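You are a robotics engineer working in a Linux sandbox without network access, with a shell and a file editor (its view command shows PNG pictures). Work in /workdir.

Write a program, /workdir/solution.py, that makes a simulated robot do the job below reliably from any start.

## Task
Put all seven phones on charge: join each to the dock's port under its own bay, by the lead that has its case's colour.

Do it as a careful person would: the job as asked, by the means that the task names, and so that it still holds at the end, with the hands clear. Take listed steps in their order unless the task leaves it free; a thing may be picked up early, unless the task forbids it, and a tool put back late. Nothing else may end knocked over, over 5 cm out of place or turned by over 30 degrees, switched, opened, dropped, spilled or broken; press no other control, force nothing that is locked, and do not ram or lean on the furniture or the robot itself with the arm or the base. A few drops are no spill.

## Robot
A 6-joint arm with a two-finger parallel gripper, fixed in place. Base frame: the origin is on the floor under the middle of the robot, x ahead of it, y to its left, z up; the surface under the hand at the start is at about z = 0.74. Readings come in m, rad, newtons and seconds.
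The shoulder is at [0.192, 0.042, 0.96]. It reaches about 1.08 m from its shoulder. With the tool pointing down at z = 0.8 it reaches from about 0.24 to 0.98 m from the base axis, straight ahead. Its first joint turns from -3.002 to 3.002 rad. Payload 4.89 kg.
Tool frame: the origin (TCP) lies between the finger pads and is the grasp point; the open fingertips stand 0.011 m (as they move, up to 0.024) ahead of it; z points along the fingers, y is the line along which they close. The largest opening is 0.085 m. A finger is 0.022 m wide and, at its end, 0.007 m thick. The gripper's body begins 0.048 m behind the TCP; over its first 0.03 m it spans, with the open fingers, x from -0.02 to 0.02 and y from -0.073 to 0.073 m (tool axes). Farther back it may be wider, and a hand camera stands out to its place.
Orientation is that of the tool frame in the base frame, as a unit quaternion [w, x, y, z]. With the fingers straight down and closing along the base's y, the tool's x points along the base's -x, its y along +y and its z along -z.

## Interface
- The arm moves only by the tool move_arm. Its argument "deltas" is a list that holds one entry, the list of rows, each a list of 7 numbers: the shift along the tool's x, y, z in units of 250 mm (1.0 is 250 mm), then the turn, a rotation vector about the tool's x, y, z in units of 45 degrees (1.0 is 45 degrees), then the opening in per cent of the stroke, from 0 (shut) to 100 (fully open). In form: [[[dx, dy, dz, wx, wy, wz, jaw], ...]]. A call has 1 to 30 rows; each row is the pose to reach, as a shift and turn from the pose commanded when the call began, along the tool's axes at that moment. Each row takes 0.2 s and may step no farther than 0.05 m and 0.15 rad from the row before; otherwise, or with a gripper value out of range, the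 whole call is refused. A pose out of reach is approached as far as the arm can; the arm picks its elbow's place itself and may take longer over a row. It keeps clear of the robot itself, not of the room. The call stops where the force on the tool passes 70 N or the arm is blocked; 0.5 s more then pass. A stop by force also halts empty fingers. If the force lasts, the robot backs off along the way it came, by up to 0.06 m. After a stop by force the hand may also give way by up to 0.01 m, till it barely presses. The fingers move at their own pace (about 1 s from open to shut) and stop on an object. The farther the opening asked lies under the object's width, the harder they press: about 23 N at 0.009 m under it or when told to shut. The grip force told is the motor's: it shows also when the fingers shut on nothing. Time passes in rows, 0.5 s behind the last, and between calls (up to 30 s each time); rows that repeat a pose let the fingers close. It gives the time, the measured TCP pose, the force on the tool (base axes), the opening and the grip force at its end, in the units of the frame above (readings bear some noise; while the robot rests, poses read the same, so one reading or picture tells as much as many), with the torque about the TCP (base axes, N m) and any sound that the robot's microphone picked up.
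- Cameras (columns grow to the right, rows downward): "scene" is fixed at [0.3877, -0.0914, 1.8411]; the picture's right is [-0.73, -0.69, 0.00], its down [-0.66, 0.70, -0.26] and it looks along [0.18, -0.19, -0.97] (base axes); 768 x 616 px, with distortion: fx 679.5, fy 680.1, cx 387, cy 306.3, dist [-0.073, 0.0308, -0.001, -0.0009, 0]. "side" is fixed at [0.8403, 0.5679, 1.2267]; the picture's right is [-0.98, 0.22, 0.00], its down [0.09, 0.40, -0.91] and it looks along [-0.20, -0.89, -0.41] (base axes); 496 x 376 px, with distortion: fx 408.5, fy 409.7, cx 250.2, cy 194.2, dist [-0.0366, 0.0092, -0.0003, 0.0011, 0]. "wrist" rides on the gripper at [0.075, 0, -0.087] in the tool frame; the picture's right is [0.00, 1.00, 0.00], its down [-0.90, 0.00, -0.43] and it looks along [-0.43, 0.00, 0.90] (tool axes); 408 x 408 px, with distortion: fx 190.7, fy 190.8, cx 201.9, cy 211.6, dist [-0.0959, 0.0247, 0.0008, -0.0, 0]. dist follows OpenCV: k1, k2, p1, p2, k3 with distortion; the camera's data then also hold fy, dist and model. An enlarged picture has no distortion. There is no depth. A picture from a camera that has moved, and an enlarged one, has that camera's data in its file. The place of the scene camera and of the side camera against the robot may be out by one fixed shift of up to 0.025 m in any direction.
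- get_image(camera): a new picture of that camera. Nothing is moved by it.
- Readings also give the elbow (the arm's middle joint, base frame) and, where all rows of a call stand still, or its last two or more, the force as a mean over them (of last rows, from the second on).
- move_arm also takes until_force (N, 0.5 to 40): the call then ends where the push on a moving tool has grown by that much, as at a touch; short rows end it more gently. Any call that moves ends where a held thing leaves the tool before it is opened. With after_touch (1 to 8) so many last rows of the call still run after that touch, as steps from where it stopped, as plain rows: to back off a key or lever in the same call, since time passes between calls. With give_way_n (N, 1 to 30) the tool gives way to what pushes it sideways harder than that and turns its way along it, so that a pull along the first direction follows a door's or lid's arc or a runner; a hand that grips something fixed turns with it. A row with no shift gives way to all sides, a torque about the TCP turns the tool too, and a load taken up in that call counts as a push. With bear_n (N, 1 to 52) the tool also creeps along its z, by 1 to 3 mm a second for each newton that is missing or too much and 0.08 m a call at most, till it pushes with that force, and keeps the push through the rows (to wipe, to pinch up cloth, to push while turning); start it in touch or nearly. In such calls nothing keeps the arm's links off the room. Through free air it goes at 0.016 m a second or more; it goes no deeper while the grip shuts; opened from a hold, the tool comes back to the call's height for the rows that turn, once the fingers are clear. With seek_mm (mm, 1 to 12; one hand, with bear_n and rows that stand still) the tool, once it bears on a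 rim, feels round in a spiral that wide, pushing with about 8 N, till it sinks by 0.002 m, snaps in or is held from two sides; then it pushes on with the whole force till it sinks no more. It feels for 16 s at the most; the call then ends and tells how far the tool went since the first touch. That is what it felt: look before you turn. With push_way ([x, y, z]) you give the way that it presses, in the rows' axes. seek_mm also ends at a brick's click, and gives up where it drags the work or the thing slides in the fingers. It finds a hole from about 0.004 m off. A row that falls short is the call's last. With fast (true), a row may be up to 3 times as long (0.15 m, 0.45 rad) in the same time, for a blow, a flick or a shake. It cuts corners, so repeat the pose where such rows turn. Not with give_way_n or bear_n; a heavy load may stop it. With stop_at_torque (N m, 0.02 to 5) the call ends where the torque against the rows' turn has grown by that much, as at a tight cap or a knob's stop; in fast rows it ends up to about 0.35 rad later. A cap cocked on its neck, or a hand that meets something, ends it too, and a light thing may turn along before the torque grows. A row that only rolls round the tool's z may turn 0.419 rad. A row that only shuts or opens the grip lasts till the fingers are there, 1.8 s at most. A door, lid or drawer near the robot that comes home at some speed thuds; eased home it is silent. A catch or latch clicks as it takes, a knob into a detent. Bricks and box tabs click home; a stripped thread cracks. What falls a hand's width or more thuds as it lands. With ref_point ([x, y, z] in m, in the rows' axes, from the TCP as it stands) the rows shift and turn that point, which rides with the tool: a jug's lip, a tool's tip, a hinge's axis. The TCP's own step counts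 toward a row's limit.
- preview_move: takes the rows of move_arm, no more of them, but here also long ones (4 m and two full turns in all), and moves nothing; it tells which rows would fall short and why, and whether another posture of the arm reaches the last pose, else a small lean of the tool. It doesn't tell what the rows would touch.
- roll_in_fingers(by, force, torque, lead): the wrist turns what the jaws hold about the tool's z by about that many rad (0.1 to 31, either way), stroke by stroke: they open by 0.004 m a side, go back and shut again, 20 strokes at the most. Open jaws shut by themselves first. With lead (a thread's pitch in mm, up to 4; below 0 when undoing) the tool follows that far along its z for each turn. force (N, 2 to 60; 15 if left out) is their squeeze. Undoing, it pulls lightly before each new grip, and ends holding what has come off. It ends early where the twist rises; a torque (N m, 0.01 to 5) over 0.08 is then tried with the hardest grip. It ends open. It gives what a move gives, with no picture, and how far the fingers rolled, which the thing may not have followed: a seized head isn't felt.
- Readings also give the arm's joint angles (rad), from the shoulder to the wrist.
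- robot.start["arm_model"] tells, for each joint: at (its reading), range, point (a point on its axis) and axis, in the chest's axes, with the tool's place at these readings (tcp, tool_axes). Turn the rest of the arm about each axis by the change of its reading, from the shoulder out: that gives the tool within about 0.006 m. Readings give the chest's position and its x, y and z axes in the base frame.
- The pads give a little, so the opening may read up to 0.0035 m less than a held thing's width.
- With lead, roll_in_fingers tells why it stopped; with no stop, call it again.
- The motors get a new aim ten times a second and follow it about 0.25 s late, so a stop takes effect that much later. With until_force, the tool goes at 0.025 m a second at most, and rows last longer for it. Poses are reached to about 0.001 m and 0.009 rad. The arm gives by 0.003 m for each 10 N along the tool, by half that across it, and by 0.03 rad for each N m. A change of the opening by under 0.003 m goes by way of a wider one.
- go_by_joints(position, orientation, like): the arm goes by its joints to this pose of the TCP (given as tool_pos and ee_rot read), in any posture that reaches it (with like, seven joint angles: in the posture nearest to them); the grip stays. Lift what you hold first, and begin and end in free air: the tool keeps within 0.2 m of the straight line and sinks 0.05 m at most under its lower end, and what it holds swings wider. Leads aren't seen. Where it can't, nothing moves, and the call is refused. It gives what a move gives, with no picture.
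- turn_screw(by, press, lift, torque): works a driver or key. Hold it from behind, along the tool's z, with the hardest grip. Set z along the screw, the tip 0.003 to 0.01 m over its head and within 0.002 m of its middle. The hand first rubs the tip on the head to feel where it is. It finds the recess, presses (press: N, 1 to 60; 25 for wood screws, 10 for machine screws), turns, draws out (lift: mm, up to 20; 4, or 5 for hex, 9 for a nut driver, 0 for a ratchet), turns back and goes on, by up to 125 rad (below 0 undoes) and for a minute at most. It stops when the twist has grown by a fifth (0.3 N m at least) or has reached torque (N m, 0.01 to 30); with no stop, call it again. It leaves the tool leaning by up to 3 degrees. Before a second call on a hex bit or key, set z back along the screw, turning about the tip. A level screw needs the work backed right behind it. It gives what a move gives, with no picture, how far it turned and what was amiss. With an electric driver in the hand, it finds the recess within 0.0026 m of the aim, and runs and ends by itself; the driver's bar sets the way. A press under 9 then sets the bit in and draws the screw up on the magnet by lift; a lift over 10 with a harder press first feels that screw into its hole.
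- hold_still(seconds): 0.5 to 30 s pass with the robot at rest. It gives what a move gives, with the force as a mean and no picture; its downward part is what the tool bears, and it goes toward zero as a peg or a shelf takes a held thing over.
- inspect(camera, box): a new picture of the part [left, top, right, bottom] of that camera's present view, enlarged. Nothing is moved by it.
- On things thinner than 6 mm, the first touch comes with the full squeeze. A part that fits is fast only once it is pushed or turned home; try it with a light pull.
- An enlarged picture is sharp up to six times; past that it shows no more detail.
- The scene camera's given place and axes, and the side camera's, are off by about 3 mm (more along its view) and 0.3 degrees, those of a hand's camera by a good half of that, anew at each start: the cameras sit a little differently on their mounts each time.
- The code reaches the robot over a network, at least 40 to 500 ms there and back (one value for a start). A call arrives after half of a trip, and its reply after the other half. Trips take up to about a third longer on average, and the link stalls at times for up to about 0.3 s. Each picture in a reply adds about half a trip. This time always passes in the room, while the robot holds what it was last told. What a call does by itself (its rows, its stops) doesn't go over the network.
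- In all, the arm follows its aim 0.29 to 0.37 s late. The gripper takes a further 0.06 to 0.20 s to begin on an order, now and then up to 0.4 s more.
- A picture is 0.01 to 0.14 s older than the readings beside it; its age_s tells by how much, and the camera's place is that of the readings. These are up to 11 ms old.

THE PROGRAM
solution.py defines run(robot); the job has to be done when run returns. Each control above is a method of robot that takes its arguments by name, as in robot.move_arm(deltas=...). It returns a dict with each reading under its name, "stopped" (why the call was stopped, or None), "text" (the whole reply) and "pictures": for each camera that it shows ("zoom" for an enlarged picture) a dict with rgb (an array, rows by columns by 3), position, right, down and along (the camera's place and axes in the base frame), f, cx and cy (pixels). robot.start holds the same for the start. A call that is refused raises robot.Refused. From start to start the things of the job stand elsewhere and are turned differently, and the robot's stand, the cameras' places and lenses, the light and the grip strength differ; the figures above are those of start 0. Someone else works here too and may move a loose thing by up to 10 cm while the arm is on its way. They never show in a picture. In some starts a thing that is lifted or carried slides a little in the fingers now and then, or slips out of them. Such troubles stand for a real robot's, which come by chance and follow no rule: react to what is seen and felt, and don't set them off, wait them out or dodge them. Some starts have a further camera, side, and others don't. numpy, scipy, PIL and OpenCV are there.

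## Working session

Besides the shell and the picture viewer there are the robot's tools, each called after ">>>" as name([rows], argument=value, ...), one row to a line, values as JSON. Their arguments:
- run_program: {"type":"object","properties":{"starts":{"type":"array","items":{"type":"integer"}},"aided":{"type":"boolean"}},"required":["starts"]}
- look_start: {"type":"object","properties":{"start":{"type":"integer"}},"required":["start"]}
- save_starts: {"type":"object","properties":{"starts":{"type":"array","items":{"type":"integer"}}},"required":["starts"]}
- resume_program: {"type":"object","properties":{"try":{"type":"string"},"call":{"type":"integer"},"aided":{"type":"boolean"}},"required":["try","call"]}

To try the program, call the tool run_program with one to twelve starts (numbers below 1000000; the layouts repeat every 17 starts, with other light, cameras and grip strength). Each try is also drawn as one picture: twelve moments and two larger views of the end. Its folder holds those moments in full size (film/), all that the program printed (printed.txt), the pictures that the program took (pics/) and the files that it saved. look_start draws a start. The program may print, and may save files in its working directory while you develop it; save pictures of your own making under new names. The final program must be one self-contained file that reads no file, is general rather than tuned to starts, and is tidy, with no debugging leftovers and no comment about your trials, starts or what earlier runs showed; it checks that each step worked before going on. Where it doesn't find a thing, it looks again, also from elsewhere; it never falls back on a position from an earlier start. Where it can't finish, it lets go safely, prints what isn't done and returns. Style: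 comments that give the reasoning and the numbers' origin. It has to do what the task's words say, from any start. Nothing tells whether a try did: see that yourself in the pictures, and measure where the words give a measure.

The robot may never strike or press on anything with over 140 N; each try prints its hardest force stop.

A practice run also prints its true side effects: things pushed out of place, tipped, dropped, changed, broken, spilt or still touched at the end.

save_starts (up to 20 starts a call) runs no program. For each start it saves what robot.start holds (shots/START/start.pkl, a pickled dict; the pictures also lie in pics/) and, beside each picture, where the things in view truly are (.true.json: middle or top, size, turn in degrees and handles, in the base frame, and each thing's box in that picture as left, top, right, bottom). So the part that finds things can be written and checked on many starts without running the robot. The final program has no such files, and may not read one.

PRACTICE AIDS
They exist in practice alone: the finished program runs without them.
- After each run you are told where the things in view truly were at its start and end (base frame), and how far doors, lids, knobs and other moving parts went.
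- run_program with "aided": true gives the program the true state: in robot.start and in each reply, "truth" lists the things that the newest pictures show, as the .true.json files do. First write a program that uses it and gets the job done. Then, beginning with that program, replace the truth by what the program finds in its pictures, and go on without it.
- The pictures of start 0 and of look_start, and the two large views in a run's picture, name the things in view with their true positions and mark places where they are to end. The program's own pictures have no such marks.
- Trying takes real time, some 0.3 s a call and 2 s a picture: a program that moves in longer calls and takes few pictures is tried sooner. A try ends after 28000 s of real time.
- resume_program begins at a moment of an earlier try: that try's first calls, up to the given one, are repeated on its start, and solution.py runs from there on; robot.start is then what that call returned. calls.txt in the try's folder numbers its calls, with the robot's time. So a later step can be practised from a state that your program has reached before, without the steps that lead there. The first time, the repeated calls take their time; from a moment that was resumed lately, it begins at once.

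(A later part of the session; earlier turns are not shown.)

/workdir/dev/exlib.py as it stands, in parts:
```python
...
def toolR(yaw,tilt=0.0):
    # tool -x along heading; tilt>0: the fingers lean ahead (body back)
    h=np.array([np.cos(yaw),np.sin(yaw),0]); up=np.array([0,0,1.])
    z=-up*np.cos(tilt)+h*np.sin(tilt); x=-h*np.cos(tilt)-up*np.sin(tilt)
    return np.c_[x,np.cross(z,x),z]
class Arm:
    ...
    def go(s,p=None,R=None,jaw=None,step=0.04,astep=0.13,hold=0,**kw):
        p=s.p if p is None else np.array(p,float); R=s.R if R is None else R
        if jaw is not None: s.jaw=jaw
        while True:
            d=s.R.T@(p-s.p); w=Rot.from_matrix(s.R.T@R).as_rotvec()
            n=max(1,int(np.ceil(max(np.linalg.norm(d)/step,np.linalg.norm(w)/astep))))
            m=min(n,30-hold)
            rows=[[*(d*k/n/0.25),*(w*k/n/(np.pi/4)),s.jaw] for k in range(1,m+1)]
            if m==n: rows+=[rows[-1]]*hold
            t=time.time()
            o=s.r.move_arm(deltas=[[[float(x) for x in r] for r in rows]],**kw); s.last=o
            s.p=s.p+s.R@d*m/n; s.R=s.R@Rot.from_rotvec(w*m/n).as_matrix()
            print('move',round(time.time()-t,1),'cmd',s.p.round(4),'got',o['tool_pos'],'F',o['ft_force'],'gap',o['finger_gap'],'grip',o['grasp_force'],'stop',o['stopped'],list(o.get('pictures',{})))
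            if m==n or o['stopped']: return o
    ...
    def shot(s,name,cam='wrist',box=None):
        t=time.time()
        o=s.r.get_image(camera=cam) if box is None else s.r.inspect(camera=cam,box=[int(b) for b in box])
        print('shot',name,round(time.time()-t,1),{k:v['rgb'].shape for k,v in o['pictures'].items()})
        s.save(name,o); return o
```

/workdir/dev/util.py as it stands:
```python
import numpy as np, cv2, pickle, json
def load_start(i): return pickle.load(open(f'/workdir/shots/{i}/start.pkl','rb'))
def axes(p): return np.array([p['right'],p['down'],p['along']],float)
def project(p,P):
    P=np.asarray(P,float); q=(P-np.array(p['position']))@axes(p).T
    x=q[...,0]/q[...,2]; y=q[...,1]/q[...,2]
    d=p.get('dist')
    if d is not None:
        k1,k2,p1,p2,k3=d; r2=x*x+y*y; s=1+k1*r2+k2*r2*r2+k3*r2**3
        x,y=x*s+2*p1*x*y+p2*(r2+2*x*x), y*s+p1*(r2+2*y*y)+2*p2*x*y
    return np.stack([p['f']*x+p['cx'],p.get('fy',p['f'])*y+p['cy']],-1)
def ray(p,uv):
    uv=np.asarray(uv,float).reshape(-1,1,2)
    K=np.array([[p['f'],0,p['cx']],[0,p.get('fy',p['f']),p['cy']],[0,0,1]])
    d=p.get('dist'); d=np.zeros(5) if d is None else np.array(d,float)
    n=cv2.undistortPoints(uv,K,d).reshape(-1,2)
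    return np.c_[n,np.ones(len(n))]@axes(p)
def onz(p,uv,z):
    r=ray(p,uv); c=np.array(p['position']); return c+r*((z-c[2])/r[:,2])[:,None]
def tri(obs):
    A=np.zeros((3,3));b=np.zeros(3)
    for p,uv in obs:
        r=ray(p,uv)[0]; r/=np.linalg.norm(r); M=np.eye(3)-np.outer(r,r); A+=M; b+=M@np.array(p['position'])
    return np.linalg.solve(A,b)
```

```bash
cd /workdir; ls runs/003_start0 runs/003_start0/*/; cat runs/003_start0/printed.txt | head -30; cat runs/003_start0/calls.txt | head; cat >> dev/util.py <<'EOF'
import glob,os
def pic(run,name):
    fs=glob.glob(f'/workdir/runs/{run}*/**/{name}.pkl',recursive=True)
    o=pickle.load(open(fs[0],'rb')); p=list(o['pictures'].values())[0]; p['o']=o; return p
def sheet(ims,fn,cols=3,size=None,labels=None):
    ims=[cv2.resize(i,size,interpolation=cv2.INTER_CUBIC) if size else i.copy() for i in ims]
    H=max(i.shape[0] for i in ims); W=max(i.shape[1] for i in ims)
    rows=-(-len(ims)//cols); S=np.zeros((rows*H,cols*W,3),np.uint8)
    for k,i in enumerate(ims):
        i=np.ascontiguousarray(i if i.ndim==3 else np.dstack([i]*3))
        if labels: cv2.putText(i,str(labels[k]),(4,16),0,0.55,(255,255,0),1)
        S[k//cols*H:k//cols*H+i.shape[0],k%cols*W:k%cols*W+i.shape[1]]=i
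    cv2.imwrite('/workdir/v/'+fn+'.png',S[:,:,::-1])
EOF
python3 -c "
import sys; sys.path.insert(0,'dev')
from util import *
N='a0 a0z a1 a1z a2 a2z a3 a3z a3zz a3all a4 a4z a5 a5z a6 a6z'.split()
sheet([pic('003',n)['rgb'] for n in N],'s',4,labels=N)
"
```

```text
runs/003_start0:
a0.pkl
a0z.pkl
a1.pkl
a1z.pkl
a2.pkl
a2z.pkl
a3.pkl
a3all.pkl
a3z.pkl
a3zz.pkl
a4.pkl
a4z.pkl
a5.pkl
a5z.pkl
a6.pkl
a6z.pkl
a7.pkl
a7z.pkl
calls.txt
film
film.png
pics
printed.txt
solution.py

runs/003_start0/film/:
00_0s.png
01_5s.png
02_5s.png
03_11s.png
04_18s.png
05_18s.png
06_24s.png
07_24s.png
08_29s.png
09_35s.png
10_35s.png
11_35s.png

runs/003_start0/pics/:
000_scene.json
000_scene.png
000_side.json
000_side.png
000_wrist.json
000_wrist.png
002_wrist.json
002_wrist.png
003_zoom.json
003_zoom.png
006_wrist.json
006_wrist.png
007_zoom.json
007_zoom.png
009_wrist.json
009_wrist.png
010_zoom.json
010_zoom.png
012_wrist.json
012_wrist.png
014_zoom.json
014_zoom.png
015_zoom.json
015_zoom.png
016_zoom.json
016_zoom.png
018_wrist.json
018_wrist.png
019_zoom.json
019_zoom.png
022_wrist.json
022_wrist.png
023_zoom.json
023_zoom.png
027_wrist.json
027_wrist.png
028_zoom.json
028_zoom.png
031_wrist.json
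031_wrist.png
032_zoom.json
032_zoom.png
move 1.8 cmd [ 0.6024 -0.2504  1.    ] got [0.6033, -0.2513, 0.9999] F [0.0, 0.3, 0.1] gap 0.0852 grip 0.0 stop None []
clock: 2.5
tool_pos: [0.6033, -0.2513, 0.9999]
ee_rot: [-0.14, 0.377, 0.914, 0.056]
ft_force: [0.0, 0.3, 0.1]
moment: [-0.02, 0.01, 0.0]
finger_gap: 0.0852
grasp_force: 0.0
joint angles: [-0.672, 0.424, 0.0, 1.37, 1.494, 1.539, 0.106]
elbow: [0.2006, -0.1011, 1.3481]
joints allow a turn about the tool's z of: [2.967, -3.142]
chest position: [0.0001, 0.0, 0.96]
chest axes: [[1.0, 0.0001, -0.0001], [-0.0001, 1.0, 0.0], [0.0001, 0.0, 1.0]]
dict_keys(['stopped', 'text', 'clock', 'tool_pos', 'ee_rot', 'ft_force', 'moment', 'finger_gap', 'grasp_force', 'joint angles', 'elbow', "joints allow a turn about the tool's z of", 'chest position', 'chest axes', 'pictures'])
shot a0 1.7 {'wrist': (408, 408, 3)}
shot a0z 1.5 {'zoom': (408, 408, 3)}
1.88 times; it has an f, cx and cy of its own
{'position': array([ 0.5705, -0.2192,  1.1061]), 'right': array([ 0.7052,  0.709 , -0.    ]), 'down': array([ 0.7014, -0.6978,  0.1446]), 'along': array([ 0.1025, -0.102 , -0.9895]), 'f': 358.0, 'cx': 207.9, 'cy': 331.8, 'age_s': 0.035}
move 1.3 cmd [ 0.6307 -0.2787  0.86  ] got [0.631, -0.2803, 0.86] F [0.6, 1.2, 0.4] gap 0.0852 grip 0.1 stop None []
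shot a1 2.2 {'wrist': (408, 408, 3)}
shot a1z 1.9 {'zoom': (408, 408, 3)}
move 1.2 cmd [ 0.6378 -0.2858  0.8   ] got [0.6382, -0.2879, 0.7984] F [0.3, 0.4, 0.1] gap 0.0852 grip 0.0 stop None []
shot a2 1.5 {'wrist': (408, 408, 3)}
shot a2z 1.6 {'zoom': (408, 408, 3)}
move 1.4 cmd [ 0.6378 -0.2858  0.8   ] got [0.6377, -0.2864, 0.7993] F [0.3, 0.4, 0.1] gap 0.0852 grip 0.1 stop None []
shot a3 1.5 {'wrist': (408, 408, 3)}
shot a3z 2.1 {'zoom': (408, 408, 3)}
shot a3zz 1.2 {'zoom': (408, 408, 3)}
shot a3all 1.8 {'zoom': (408, 408, 3)}
move 1.2 cmd [ 0.6236 -0.2716  0.8   ] got [0.6238, -0.2722, 0.8001] F [-0.5, -0.8, 0.3] gap 0.0852 grip 0.0 stop None []
1 2.5 s move_arm
2 2.8 s get_image
3 3.2 s inspect
4 5.2 s move_arm
5 5.5 s get_image
6 5.9 s inspect
7 7.5 s move_arm
8 7.8 s get_image
9 8.2 s inspect
10 10.2 s move_arm
```

View /workdir/v/s.png

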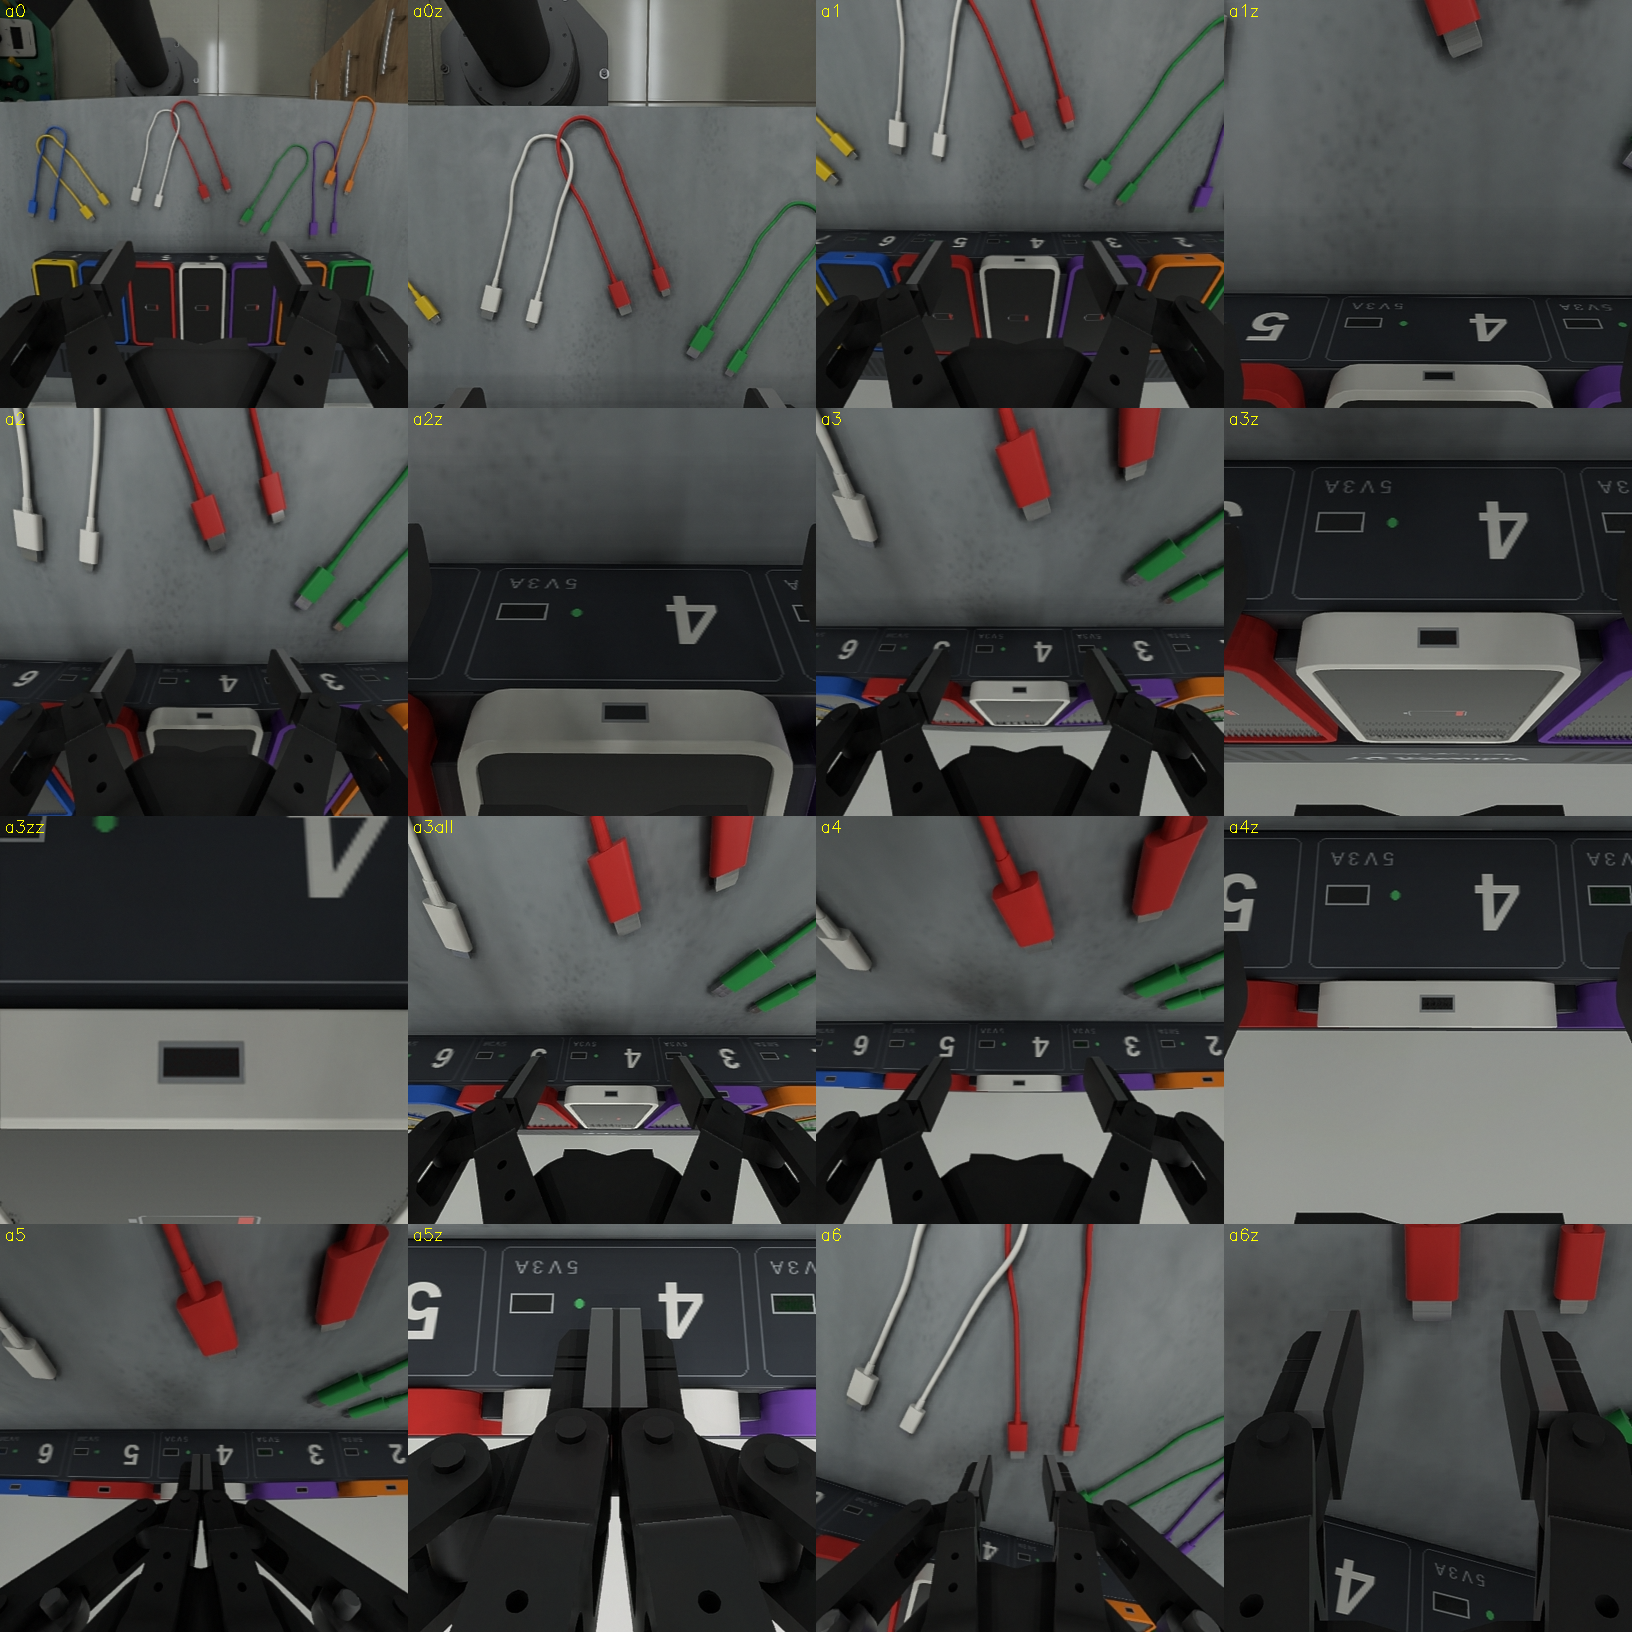

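View /workdir/runs/003_start0/film.png

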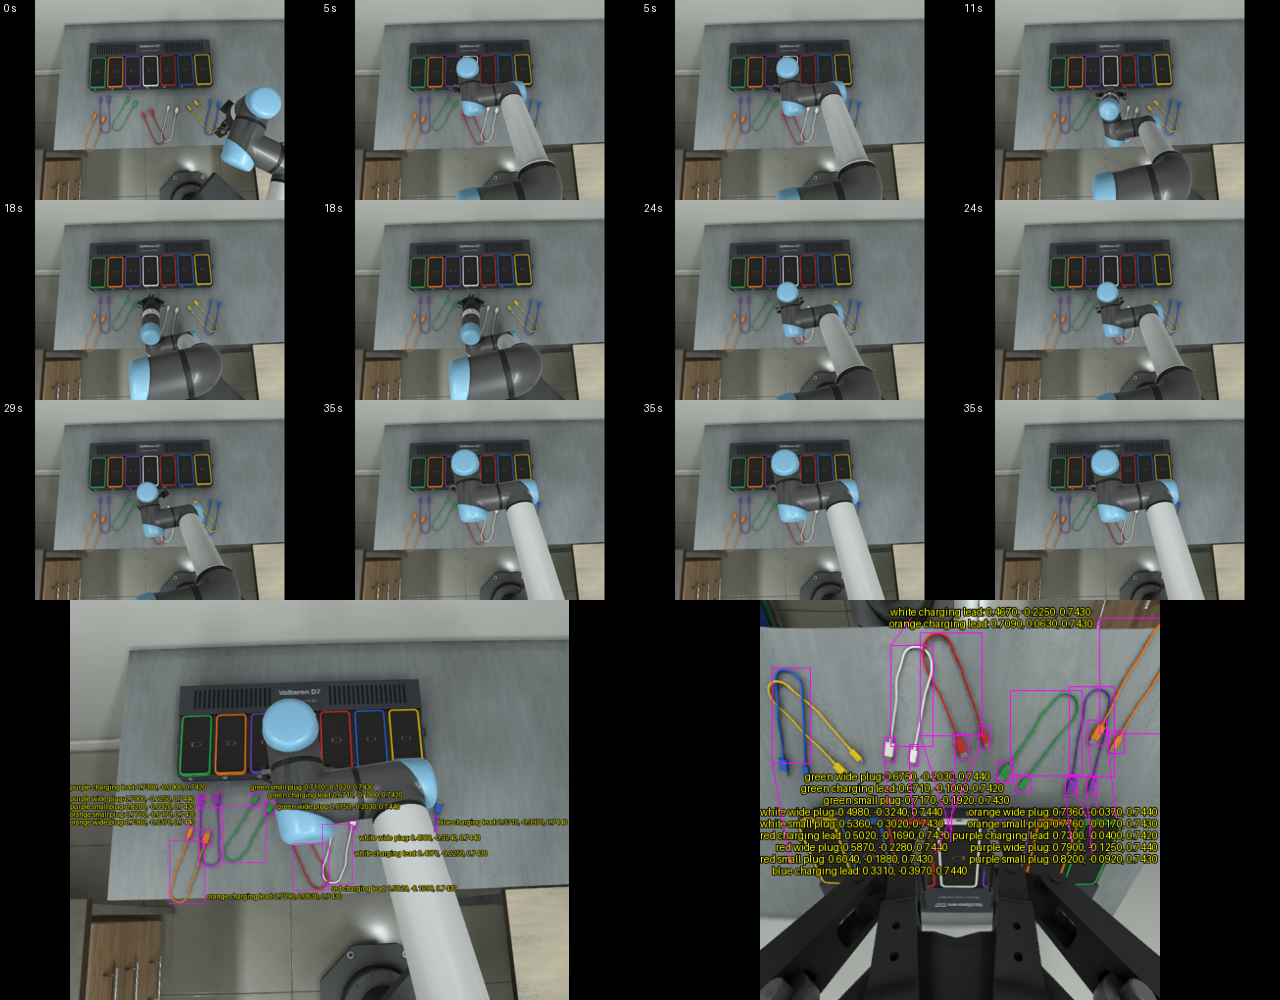

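```bash
cd /workdir; python3 -c "
import sys; sys.path.insert(0,'dev')
from util import *
np.set_printoptions(precision=4,suppress=True)
P={n:pic('003',n) for n in 'a1z a2z a3z a4z a5z a3zz a6z a7z a7 a6'.split()}
off={'a1z':(1224,0),'a2z':(408,408),'a3z':(1224,408),'a4z':(1224,816),'a5z':(408,1224)}
F={'led':{'a1z':(1403.5,323.5),'a2z':(576.5,613),'a3z':(1392.5,522.5),'a4z':(1395.5,895),'a5z':(579,1303)},
'port':{'a1z':(1363.5,323),'a2z':(522,612),'a3z':(1340,522),'a4z':(1347.5,895),'a5z':(532,1303)},
'sock':{'a1z':(1438.5,376),'a2z':(625.5,712),'a3z':(1438,637.5),'a4z':(1437,1003)}}
n=np.array([.7071,-.7071,0]); l=np.array([.7071,.7071,0]); B=np.array([n,l,[0,0,1]])
for k,v in F.items():
    obs=[(P[a],np.array(b)-off[a]) for a,b in v.items()]
    X=tri(obs); print(k,X,B@X,[np.round(project(p,X)-u,1) for p,u in obs])
# rectified front
X0=tri([(P[a],np.array(b)-off[a]) for a,b in F['port'].items()])
ims=[]
for a in ['a2z','a3z','a4z','a5z']:
    u,v=np.meshgrid(np.arange(800),np.arange(600))
    W=X0-l*((u-600)*1.25e-4)[...,None]+np.array([0,0,1])*((400-v)*1.25e-4)[...,None]
    m=project(P[a],W).astype('f4'); im=cv2.remap(P[a]['rgb'],m[...,0],m[...,1],cv2.INTER_CUBIC)
    ims.append((255*(im/255.)**0.6).astype('u1'))
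sheet(ims,'s',2)
for a in P: print(a,P[a]['f'],P[a]['cx'],P[a]['cy'],P[a]['position'],P[a]['along'],P[a]['o']['tool_pos'],P[a]['o']['ee_rot'] if 'ee_rot' in P[a]['o'] else None) if 'tool_pos' in P[a]['o'] else print(a,P[a]['o'].keys(),P[a]['f'],P[a]['cx'],P[a]['cy'],P[a]['position'],P[a]['along'])
"
```

```text
led [ 0.6579 -0.3246  0.7647] [0.6947 0.2357 0.7647] [array([-0.1,  0.2]), array([ 0.7, -0.5]), array([-0.1,  0.5]), array([-0.5, -0.1]), array([ 0.1, -0. ])]
port [ 0.6462 -0.3359  0.7648] [0.6944 0.2194 0.7648] [array([-0.2,  0.1]), array([ 1. , -0.4]), array([0.2, 0.7]), array([-0.3, -0.2]), array([-0.6, -0.1])]
sock [ 0.666  -0.3127  0.8003] [0.692  0.2498 0.8003] [array([0.4, 0.2]), array([ 0.1, -0.3]), array([-0.1,  0.2]), array([-0.4,  0. ])]
a1z dict_keys(['stopped', 'text', '2.83 times; it has an f, cx and cy of its own', 'pictures']) 539.0 209.6 238.6 [ 0.5784 -0.2277  0.948 ] [ 0.3008 -0.3024 -0.9045]
a2z dict_keys(['stopped', 'text', '2.77 times; it has an f, cx and cy of its own', 'pictures']) 527.6 209.5 33.1 [ 0.5855 -0.2351  0.8864] [ 0.3006 -0.3025 -0.9045]
a3z dict_keys(['stopped', 'text', '2.77 times; it has an f, cx and cy of its own', 'pictures']) 527.6 209.5 33.1 [ 0.5623 -0.2097  0.8405] [ 0.57   -0.5769 -0.5851]
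a4z dict_keys(['stopped', 'text', '2.77 times; it has an f, cx and cy of its own', 'pictures']) 527.6 209.5 33.1 [ 0.5427 -0.1909  0.8071] [ 0.6707 -0.6703 -0.3173]
a5z dict_keys(['stopped', 'text', '2.77 times; it has an f, cx and cy of its own', 'pictures']) 527.6 209.5 33.1 [ 0.5422 -0.1904  0.8072] [ 0.6708 -0.6702 -0.3172]
a3zz dict_keys(['stopped', 'text', '5.79 times; it has an f, cx and cy of its own', 'pictures']) 1104.7 191.4 -164.8 [ 0.5623 -0.2098  0.8405] [ 0.57   -0.5769 -0.5852]
a6z dict_keys(['stopped', 'text', '2.77 times; it has an f, cx and cy of its own', 'pictures']) 527.6 209.5 33.1 [ 0.5195 -0.1995  0.8884] [ 0.3966 -0.1673 -0.9026]
a7z dict_keys(['stopped', 'text', '2.77 times; it has an f, cx and cy of its own', 'pictures']) 527.6 209.5 33.1 [ 0.5712 -0.3018  0.8872] [ 0.0944  0.4199 -0.9026]
a7 dict_keys(['stopped', 'text', 'taken', 'pictures']) 190.7 201.9 211.6 [ 0.5712 -0.3018  0.8872] [ 0.0943  0.42   -0.9026]
a6 dict_keys(['stopped', 'text', 'taken', 'pictures']) 190.7 201.9 211.6 [ 0.5195 -0.1995  0.8884] [ 0.3966 -0.1673 -0.9026]
```

View /workdir/v/s.png

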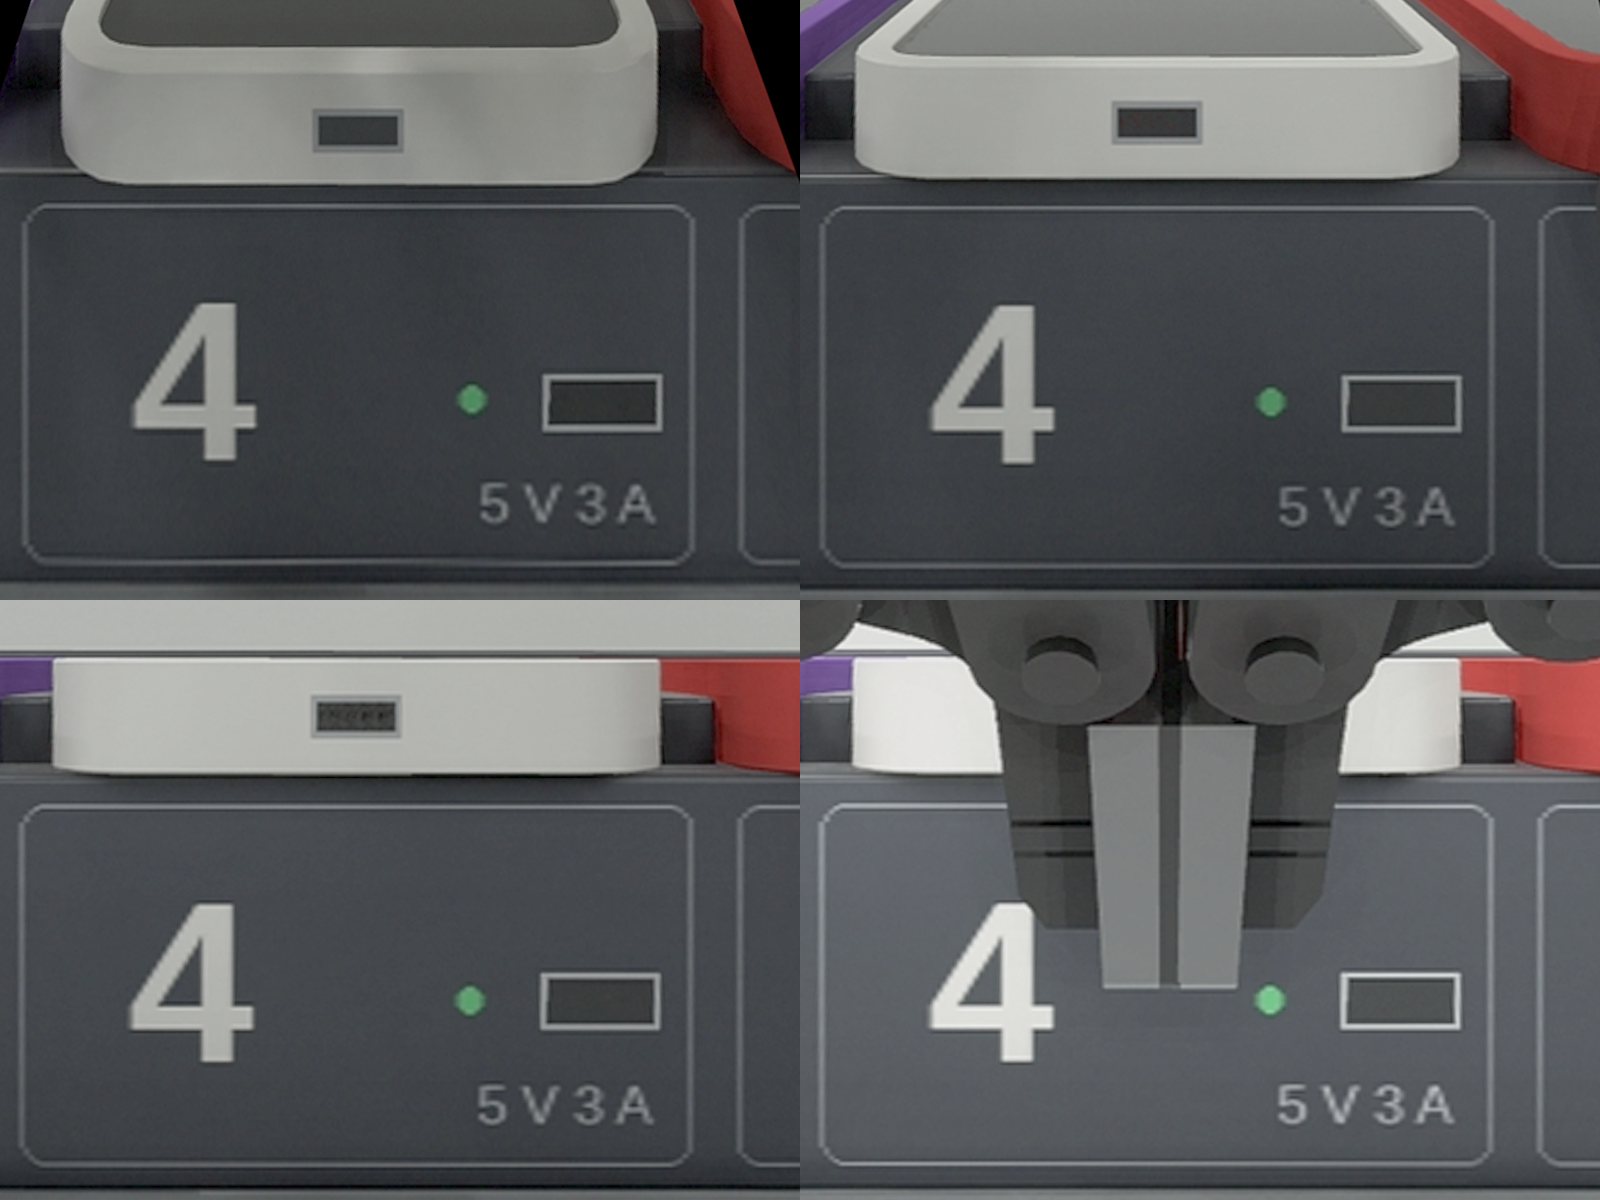

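```bash
cd /workdir; cat >> dev/exlib.py <<'EOF'
def proj(p,P):
    q=(np.asarray(P,float)-np.array(p['position']))@np.array([p['right'],p['down'],p['along']],float).T
    x=q[...,0]/q[...,2]; y=q[...,1]/q[...,2]
    d=p.get('dist')
    if d is not None:
        k1,k2,p1,p2,k3=d; r2=x*x+y*y; s=1+k1*r2+k2*r2*r2
        x,y=x*s,y*s
    return np.stack([p['f']*x+p['cx'],p.get('fy',p['f'])*y+p['cy']],-1)
def zoomat(a,name,cam,P,half):
    p=a.r.start['pictures'][cam]; u,v=proj(p,P); H,W=p['rgb'].shape[:2]; hv=half*H/W
    u=np.clip(u,half,W-half); v=np.clip(v,hv,H-hv)
    return a.shot(name,cam,[u-half,v-hv,u+half,v+hv])
def settle(a,p,R=None,tol=0.0002,n=4):
    p=np.array(p,float); o=a.go(p,R,hold=2)
    for k in range(n):
        e=p-np.array(o['tool_pos'])
        if np.abs(e).max()<=tol: break
        o=a.go(a.p+e,hold=2)
    return o
EOF
cat dev/exlib.py > solution.py; cat >> solution.py <<'EOF'
def run(robot):
    a=Arm(robot)
    yaw=-np.pi/4; n=np.array([np.cos(yaw),np.sin(yaw),0]); l=np.array([-n[1],n[0],0])
    up=np.array([0,0,1.])
    port4=np.array([0.6462,-0.3359,0.7648]); port=port4-0.0897*l
    spot=port4-0.04*n; spot[2]=0
    a.go(spot+0.9*up,toolR(yaw,0),jaw=19)
    a.go(spot+0.78*up)
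    for k in range(3): a.go(hold=2)
    o=a.go(spot+0.755*up,step=0.002,until_force=3); print(o['text'])
    a.p=np.array(o['tool_pos'])
    a.go(hold=3)
    a.go(a.p+0.02*up,hold=3)
    a.go(spot+0.85*up,toolR(np.radians(-10),0),jaw=19)
    zoomat(a,'side0','side',a.p+0.03*up,42)
    py=np.radians(-23); h=np.array([np.cos(py),np.sin(py),0]); T=np.radians(10)
    c=np.array([0.587,-0.228,0.744]); R=toolR(py,T)
    # point on the plug's axis at the body's front
    front=c+0.0055*h
    off=np.array([-0.015,0,0.0238-0.0005])  # in the tool frame
    g=front-R@np.array([-0.015,0,0]); g[2]=0.74+0.001+0.0238*np.cos(T)+0.011*np.sin(T); g-=h*0.0238*np.sin(T)
    a.go(g+0.04*up,R,jaw=36,hold=3)
    a.shot('b0z',box=[150,190,254,294])
    settle(a,g)
    a.shot('b1z',box=[168,215,236,283])
    o=a.go(jaw=0,hold=5); print(o['text'])
    a.shot('b2z',box=[168,215,236,283]); 
    rel=R.T@(front-np.array(o['tool_pos'])); print('rel',rel)
    a.go(g+0.04*up,step=0.015,hold=2)
    a.shot('b3z',box=[168,215,236,283]); a.shot('b3')
    zoomat(a,'side1','side',a.p-0.01*up,42)
    R=toolR(yaw,T)
    tgt=port-R@rel
    a.go(tgt-0.03*n+0.03*up,R,step=0.02)
    settle(a,tgt-0.016*n)
    a.shot('b4z',box=[168,225,236,293]); a.shot('b4')
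    zoomat(a,'side2','side',port,42)
    for k in range(10):
        o=a.go(a.p+0.002*n,hold=2)
        print(k,'Fn',np.dot(o['ft_force'],n),o['moment'],[x for x in o['text'].split('\n') if 'sound' in x or 'hear' in x])
        if k in(2,4,6): a.shot(f'b5z{k}',box=[168,225,236,293])
        if np.dot(o['ft_force'],n)<-20: break
    print(o['text'])
    a.shot('b6z',box=[168,225,236,293])
    zoomat(a,'side3','side',port,42)
    a.go(jaw=36,hold=4)
    a.shot('b7z',box=[168,225,236,293])
    a.go(a.p-0.01*n+0.06*up)
    a.shot('b8'); a.shot('b8s','scene')
    a.go(a.p+0.15*up)
EOF
```

```text
(no output)
```

>>> run_program(starts=[0])

```text
start 0: the program ran to its end; ended at 73 s after 54 calls; force stops 0; side effects: none; picture: runs/004_start0/film.png
truly, at the start (base frame, m): green charging lead middle [0.671, -0.1, 0.742]; green wide plug middle [0.675, -0.203, 0.744], turned -166.0 degrees; green small plug middle [0.717, -0.192, 0.743], turned -166.0 degrees; orange charging lead middle [0.709, 0.063, 0.743]; orange wide plug middle [0.736, -0.037, 0.744], turned -152.0 degrees; orange small plug middle [0.776, -0.017, 0.743], turned -152.0 degrees; purple charging lead middle [0.73, -0.04, 0.742]; purple wide plug middle [0.79, -0.125, 0.744], turned -132.0 degrees; purple small plug middle [0.82, -0.092, 0.743], turned -132.0 degrees; white charging lead middle [0.467, -0.225, 0.743]; white wide plug middle [0.498, -0.324, 0.744], turned -150.0 degrees; white small plug middle [0.536, -0.302, 0.743], turned -150.0 degrees; red charging lead middle [0.502, -0.169, 0.743]; red wide plug middle [0.587, -0.228, 0.744], turned -113.0 degrees; red small plug middle [0.604, -0.188, 0.743], turned -113.0 degrees; blue charging lead middle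 [0.331, -0.397, 0.744]
truly, at the end (base frame, m): green charging lead middle [0.671, -0.1, 0.742]; green wide plug middle [0.675, -0.203, 0.744], turned -166.0 degrees; green small plug middle [0.717, -0.192, 0.743], turned -166.0 degrees; orange charging lead middle [0.709, 0.063, 0.743]; orange wide plug middle [0.736, -0.037, 0.744], turned -152.0 degrees; orange small plug middle [0.776, -0.017, 0.743], turned -152.0 degrees; purple charging lead middle [0.73, -0.04, 0.742]; purple wide plug middle [0.79, -0.125, 0.744], turned -132.0 degrees; purple small plug middle [0.82, -0.092, 0.743], turned -132.0 degrees; white charging lead middle [0.468, -0.225, 0.743]; white wide plug middle [0.498, -0.324, 0.744], turned -150.0 degrees; white small plug middle [0.536, -0.302, 0.743], turned -151.0 degrees; red charging lead middle [0.504, -0.168, 0.743]; red wide plug middle [0.59, -0.227, 0.744], turned -113.0 degrees; red small plug middle [0.604, -0.188, 0.743], turned -113.0 degrees; blue charging lead middle [0.331, -0.397, 0.744]
0.02] []
move 2.0 cmd [ 0.5626 -0.3798  0.7884] got [0.5632, -0.379, 0.7886] F [-0.3, 0.1, -0.3] gap 0.0001 grip 17.2 stop None []
2 Fn -0.282842712474619 [0.01, 0.02, -0.02] []
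shot b5z2 1.2 {'zoom': (408, 408, 3)}
move 1.3 cmd [ 0.564  -0.3812  0.7884] got [0.5647, -0.3807, 0.7883] F [0.3, 1.4, 0.4] gap 0.0001 grip 16.8 stop None []
3 Fn -0.7778174593052021 [-0.01, 0.01, -0.02] []
move 1.1 cmd [ 0.5654 -0.3826  0.7884] got [0.566, -0.382, 0.7883] F [-0.1, 0.0, -1.4] gap 0.0001 grip 17.3 stop None []
4 Fn -0.07071067811865477 [0.01, 0.01, 0.0] []
shot b5z4 1.8 {'zoom': (408, 408, 3)}
move 1.3 cmd [ 0.5668 -0.3841  0.7884] got [0.5679, -0.3842, 0.7884] F [-0.8, 0.0, 0.5] gap 0.0001 grip 17.0 stop None []
5 Fn -0.5656854249492381 [0.0, 0.02, -0.02] []
move 1.3 cmd [ 0.5682 -0.3855  0.7884] got [0.5693, -0.3857, 0.7884] F [-0.2, -0.5, 0.3] gap 0.0001 grip 17.1 stop None []
6 Fn 0.2121320343559642 [0.04, 0.0, 0.0] []
shot b5z6 1.3 {'zoom': (408, 408, 3)}
move 1.4 cmd [ 0.5696 -0.3869  0.7884] got [0.5707, -0.387, 0.7882] F [-0.1, 0.6, 0.1] gap 0.0001 grip 17.5 stop None []
7 Fn -0.49497474683058323 [0.0, 0.0, -0.01] []
move 2.1 cmd [ 0.5711 -0.3883  0.7884] got [0.5714, -0.3879, 0.7886] F [-2.2, 1.5, 1.1] gap 0.0001 grip 17.4 stop None []
8 Fn -2.616295090390226 [0.06, 0.09, 0.02] []
move 1.3 cmd [ 0.5725 -0.3897  0.7884] got [0.5715, -0.388, 0.7887] F [-7.1, 6.0, 2.0] gap 0.0001 grip 17.5 stop None []
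9 Fn -9.263098833543772 [0.11, 0.09, 0.04] []
clock: 64.7
tool_pos: [0.5715, -0.388, 0.7887]
ee_rot: [0.076, 0.383, 0.92, -0.03]
ft_force: [-7.1, 6.0, 2.0]
mean force: [-6.04, 5.6, 2.33]
moment: [0.11, 0.09, 0.04]
finger_gap: 0.0001
grasp_force: 17.5
joint angles: [-0.866, 0.595, 0.0, 1.852, 2.611, 1.555, -0.077]
elbow: [0.2201, -0.1778, 1.3123]
joints allow a turn about the tool's z of: [3.142, -2.967]
chest position: [-0.0002, 0.0001, 0.96]
chest axes: [[1.0, 0.0, 0.0002], [0.0, 1.0, -0.0002], [-0.0002, 0.0002, 1.0]]
shot b6z 1.3 {'zoom': (408, 408, 3)}
shot side3 1.6 {'zoom': (375, 496, 3)}
move 2.1 cmd [ 0.5725 -0.3897  0.7884] got [0.5715, -0.388, 0.7887] F [-0.6, -0.6, -0.8] gap 0.0307 grip 0.2 stop None []
shot b7z 2.1 {'zoom': (408, 408, 3)}
move 1.1 cmd [ 0.5654 -0.3826  0.8484] got [0.5673, -0.3835, 0.8476] F [0.2, 0.7, -0.6] gap 0.0307 grip 0.1 stop None []
shot b8 1.3 {'wrist': (408, 408, 3)}
shot b8s 2.4 {'scene': (616, 768, 3)}
move 1.3 cmd [ 0.5654 -0.3826  0.9984] got [0.5648, -0.3842, 0.9956] F [-0.4, 0.0, 0.5] gap 0.0307 grip 0.0 stop None []
```

```bash
cd /workdir; head -75 runs/004_start0/printed.txt;  python3 -c "
import sys; sys.path.insert(0,'dev')
from util import *
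N='side0 b0z b1z b2z b3z side1 b4z side3 b6z'.split()
sheet([pic('004',n)['rgb'] for n in N],'s',3,labels=N)
"
```

```text
move 2.0 cmd [ 0.6179 -0.3076  0.9   ] got [0.619, -0.3081, 0.9013] F [-0.1, 0.3, 0.1] gap 0.0164 grip 0.0 stop None []
move 1.2 cmd [ 0.6179 -0.3076  0.78  ] got [0.6193, -0.3096, 0.7804] F [-0.2, -0.3, 0.3] gap 0.0158 grip 0.0 stop None []
move 1.1 cmd [ 0.6179 -0.3076  0.78  ] got [0.6193, -0.3094, 0.7804] F [-0.6, -0.3, 0.1] gap 0.0158 grip 0.0 stop None []
move 2.0 cmd [ 0.6179 -0.3076  0.78  ] got [0.6193, -0.3094, 0.7803] F [-0.8, -0.3, 0.6] gap 0.0158 grip 0.0 stop None []
move 1.1 cmd [ 0.6179 -0.3076  0.78  ] got [0.6193, -0.3094, 0.7803] F [0.4, 0.2, 0.5] gap 0.0158 grip 0.0 stop None []
move 1.9 cmd [ 0.6179 -0.3076  0.755 ] got [0.6175, -0.3075, 0.7641] F [0.2, -1.0, 0.0] gap 0.0163 grip 0.0 stop stopped in row 10: the force on the tool changed by as much as was asked; the commanded pose now lies on the row's line, as far along as the tool got []
clock: 11.9
tool_pos: [0.6175, -0.3075, 0.7641]
ee_rot: [0.001, 0.381, 0.925, 0.002]
ft_force: [0.2, -1.0, 0.0]
moment: [-0.01, -0.02, 0.0]
finger_gap: 0.0163
grasp_force: 0.0
joint angles: [-0.717, 0.656, 0.0, 1.751, 2.405, 1.567, 0.065]
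elbow: [0.2608, -0.1639, 1.297]
joints allow a turn about the tool's z of: [2.967, -3.142]
chest position: [0.0, 0.0, 0.96]
chest axes: [[1.0, 0.0, 0.0], [0.0, 1.0, 0.0], [0.0, 0.0, 1.0]]
stopped in row 10: the force on the tool changed by as much as was asked; the commanded pose now lies on the row's line, as far along as the tool got
move 2.1 cmd [ 0.6175 -0.3075  0.7641] got [0.6174, -0.3075, 0.7642] F [-0.5, -1.0, 0.0] gap 0.0163 grip 0.1 stop None []
move 1.2 cmd [ 0.6175 -0.3075  0.7841] got [0.6181, -0.307, 0.7843] F [-0.2, 0.1, -0.9] gap 0.0163 grip 0.1 stop None []
move 1.4 cmd [ 0.6179 -0.3076  0.85  ] got [0.6189, -0.308, 0.8515] F [0.0, -0.3, 0.1] gap 0.0163 grip 0.0 stop None []
shot side0 2.5 {'zoom': (375, 496, 3)}
move 1.4 cmd [ 0.5747 -0.2228  0.8063] got [0.5761, -0.2227, 0.806] F [-0.5, 0.9, 0.2] gap 0.0305 grip 0.0 stop None []
shot b0z 1.3 {'zoom': (408, 408, 3)}
move 1.5 cmd [ 0.5747 -0.2228  0.7663] got [0.5761, -0.2238, 0.7659] F [-1.2, 0.0, 0.6] gap 0.0305 grip 0.1 stop None []
move 1.1 cmd [ 0.5732 -0.2217  0.7668] got [0.5741, -0.2217, 0.7659] F [-0.1, -0.5, 0.6] gap 0.0305 grip 0.0 stop None []
move 1.9 cmd [ 0.5738 -0.2228  0.7672] got [0.5747, -0.2227, 0.767] F [0.8, -0.2, 0.3] gap 0.0305 grip 0.0 stop None []
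move 1.1 cmd [ 0.5737 -0.2228  0.7666] got [0.5739, -0.2232, 0.766] F [0.6, 0.2, -0.4] gap 0.0305 grip 0.0 stop None []
move 1.1 cmd [ 0.5745 -0.2224  0.7669] got [0.5747, -0.2225, 0.7661] F [0.9, -0.7, -0.4] gap 0.0305 grip 0.1 stop None []
shot b1z 1.4 {'zoom': (408, 408, 3)}
move 2.7 cmd [ 0.5745 -0.2224  0.7669] got [0.5752, -0.2232, 0.767] F [-0.9, -0.5, 1.4] gap 0.016 grip 22.7 stop None []
clock: 31.5
tool_pos: [0.5752, -0.2232, 0.767]
ee_rot: [0.086, 0.199, 0.976, -0.017]
ft_force: [-0.9, -0.5, 1.4]
mean force: [0.11, -0.18, 0.36]
moment: [-0.02, -0.02, -0.01]
finger_gap: 0.016
grasp_force: 22.7
joint angles: [-0.67, 0.517, 0.0, 2.108, 2.793, 1.524, -0.264]
elbow: [0.227, -0.1234, 1.331]
joints allow a turn about the tool's z of: [3.316, -2.793]
chest position: [0.0, 0.0, 0.96]
chest axes: [[1.0, 0.0, 0.0], [0.0, 1.0, 0.0], [0.0, 0.0, 1.0]]
shot b2z 2.1 {'zoom': (408, 408, 3)}
rel [-0.01396649  0.0001922   0.02581748]
move 4.0 cmd [ 0.5747 -0.2228  0.8063] got [0.5759, -0.222, 0.8061] F [0.9, 0.0, -0.2] gap 0.0001 grip 17.2 stop stopped in row 5: the held thing left the tool; the commanded pose is now the measured one []
shot b3z 1.3 {'zoom': (408, 408, 3)}
shot b3 1.7 {'wrist': (408, 408, 3)}
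shot side1 1.5 {'zoom': (375, 496, 3)}
move 2.1 cmd [ 0.5485 -0.3654  0.8178] got [0.5488, -0.3662, 0.8179] F [0.0, -0.2, -0.4] gap 0.0001 grip 17.3 stop None []
move 2.1 cmd [ 0.5584 -0.3753  0.7878] got [0.5586, -0.3755, 0.788] F [0.2, -0.2, 0.3] gap 0.0001 grip 16.7 stop None []
move 1.3 cmd [ 0.5583 -0.375   0.7876] got [0.5589, -0.3741, 0.7883] F [-0.4, -0.5, 0.4] gap 0.0001 grip 17.6 stop None []
move 1.2 cmd [ 0.5578 -0.3762  0.7871] got [0.5574, -0.3755, 0.7871] F [0.6, 0.3, 0.2] gap 0.0001 grip 17.7 stop None []
move 1.2 cmd [ 0.5588 -0.3759  0.7878] got [0.5589, -0.3756, 0.7872] F [0.2, -0.1, -0.3] gap 0.0001 grip 17.1 stop None []
move 1.9 cmd [ 0.5583 -0.3756  0.7884] got [0.558, -0.3747, 0.7885] F [-0.6, 0.1, 0.1] gap 0.0001 grip 17.4 stop None []
shot b4z 1.2 {'zoom': (408, 408, 3)}
shot b4 1.5 {'wrist': (408, 408, 3)}
shot side2 1.4 {'zoom': (375, 496, 3)}
move 1.3 cmd [ 0.5597 -0.377   0.7884] got [0.5608, -0.3763, 0.7885] F [0.2, 0.6, -0.6] gap 0.0001 grip 17.5 stop None []
0 Fn -0.28284271247461895 [0.02, 0.0, -0.04] []
move 1.2 cmd [ 0.5612 -0.3784  0.7884] got [0.5619, -0.3779, 0.7883] F [-0.2, 0.3, -0.5] gap 0.0001 grip 16.9 stop None []
1 Fn -0.3535533905932738 [0.02, 0.02, -0.02] []
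move 2.0 cmd [ 0.5626 -0.3798  0.7884] got [0.5632, -0.379, 0.7886] F [-0.3, 0.1, -0.3] gap 0.0001 grip 17.2 stop None []
2 Fn -0.282842712474619 [0.01, 0.02, -0.02] []
shot b5z2 1.2 {'zoom': (408, 408, 3)}
move 1.3 cmd [ 0.564  -0.3812  0.7884] got [0.5647, -0.3807, 0.7883] F [0.3, 1.4, 0.4] gap 0.0001 grip 16.8 stop None []
3 Fn -0.7778174593052021 [-0.01, 0.01, -0.02] []
move 1.1 cmd [ 0.5654 -0.3826  0.7884] got [0.566, -0.382, 0.7883] F [-0.1, 0.0, -1.4] gap 0.0001 grip 17.3 stop None []
4 Fn -0.07071067811865477 [0.01, 0.01, 0.0] []
shot b5z4 1.8 {'zoom': (408, 408, 3)}
move 1.3 cmd [ 0.5668 -0.3841  0.7884] got [0.5679, -0.3842, 0.7884] F [-0.8, 0.0, 0.5] gap 0.0001 grip 17.0 stop None []
5 Fn -0.5656854249492381 [0.0, 0.02, -0.02] []
move 1.3 cmd [ 0.5682 -0.3855  0.7884] got [0.5693, -0.3857, 0.7884] F [-0.2, -0.5, 0.3] gap 0.0001 grip 17.1 stop None []
```

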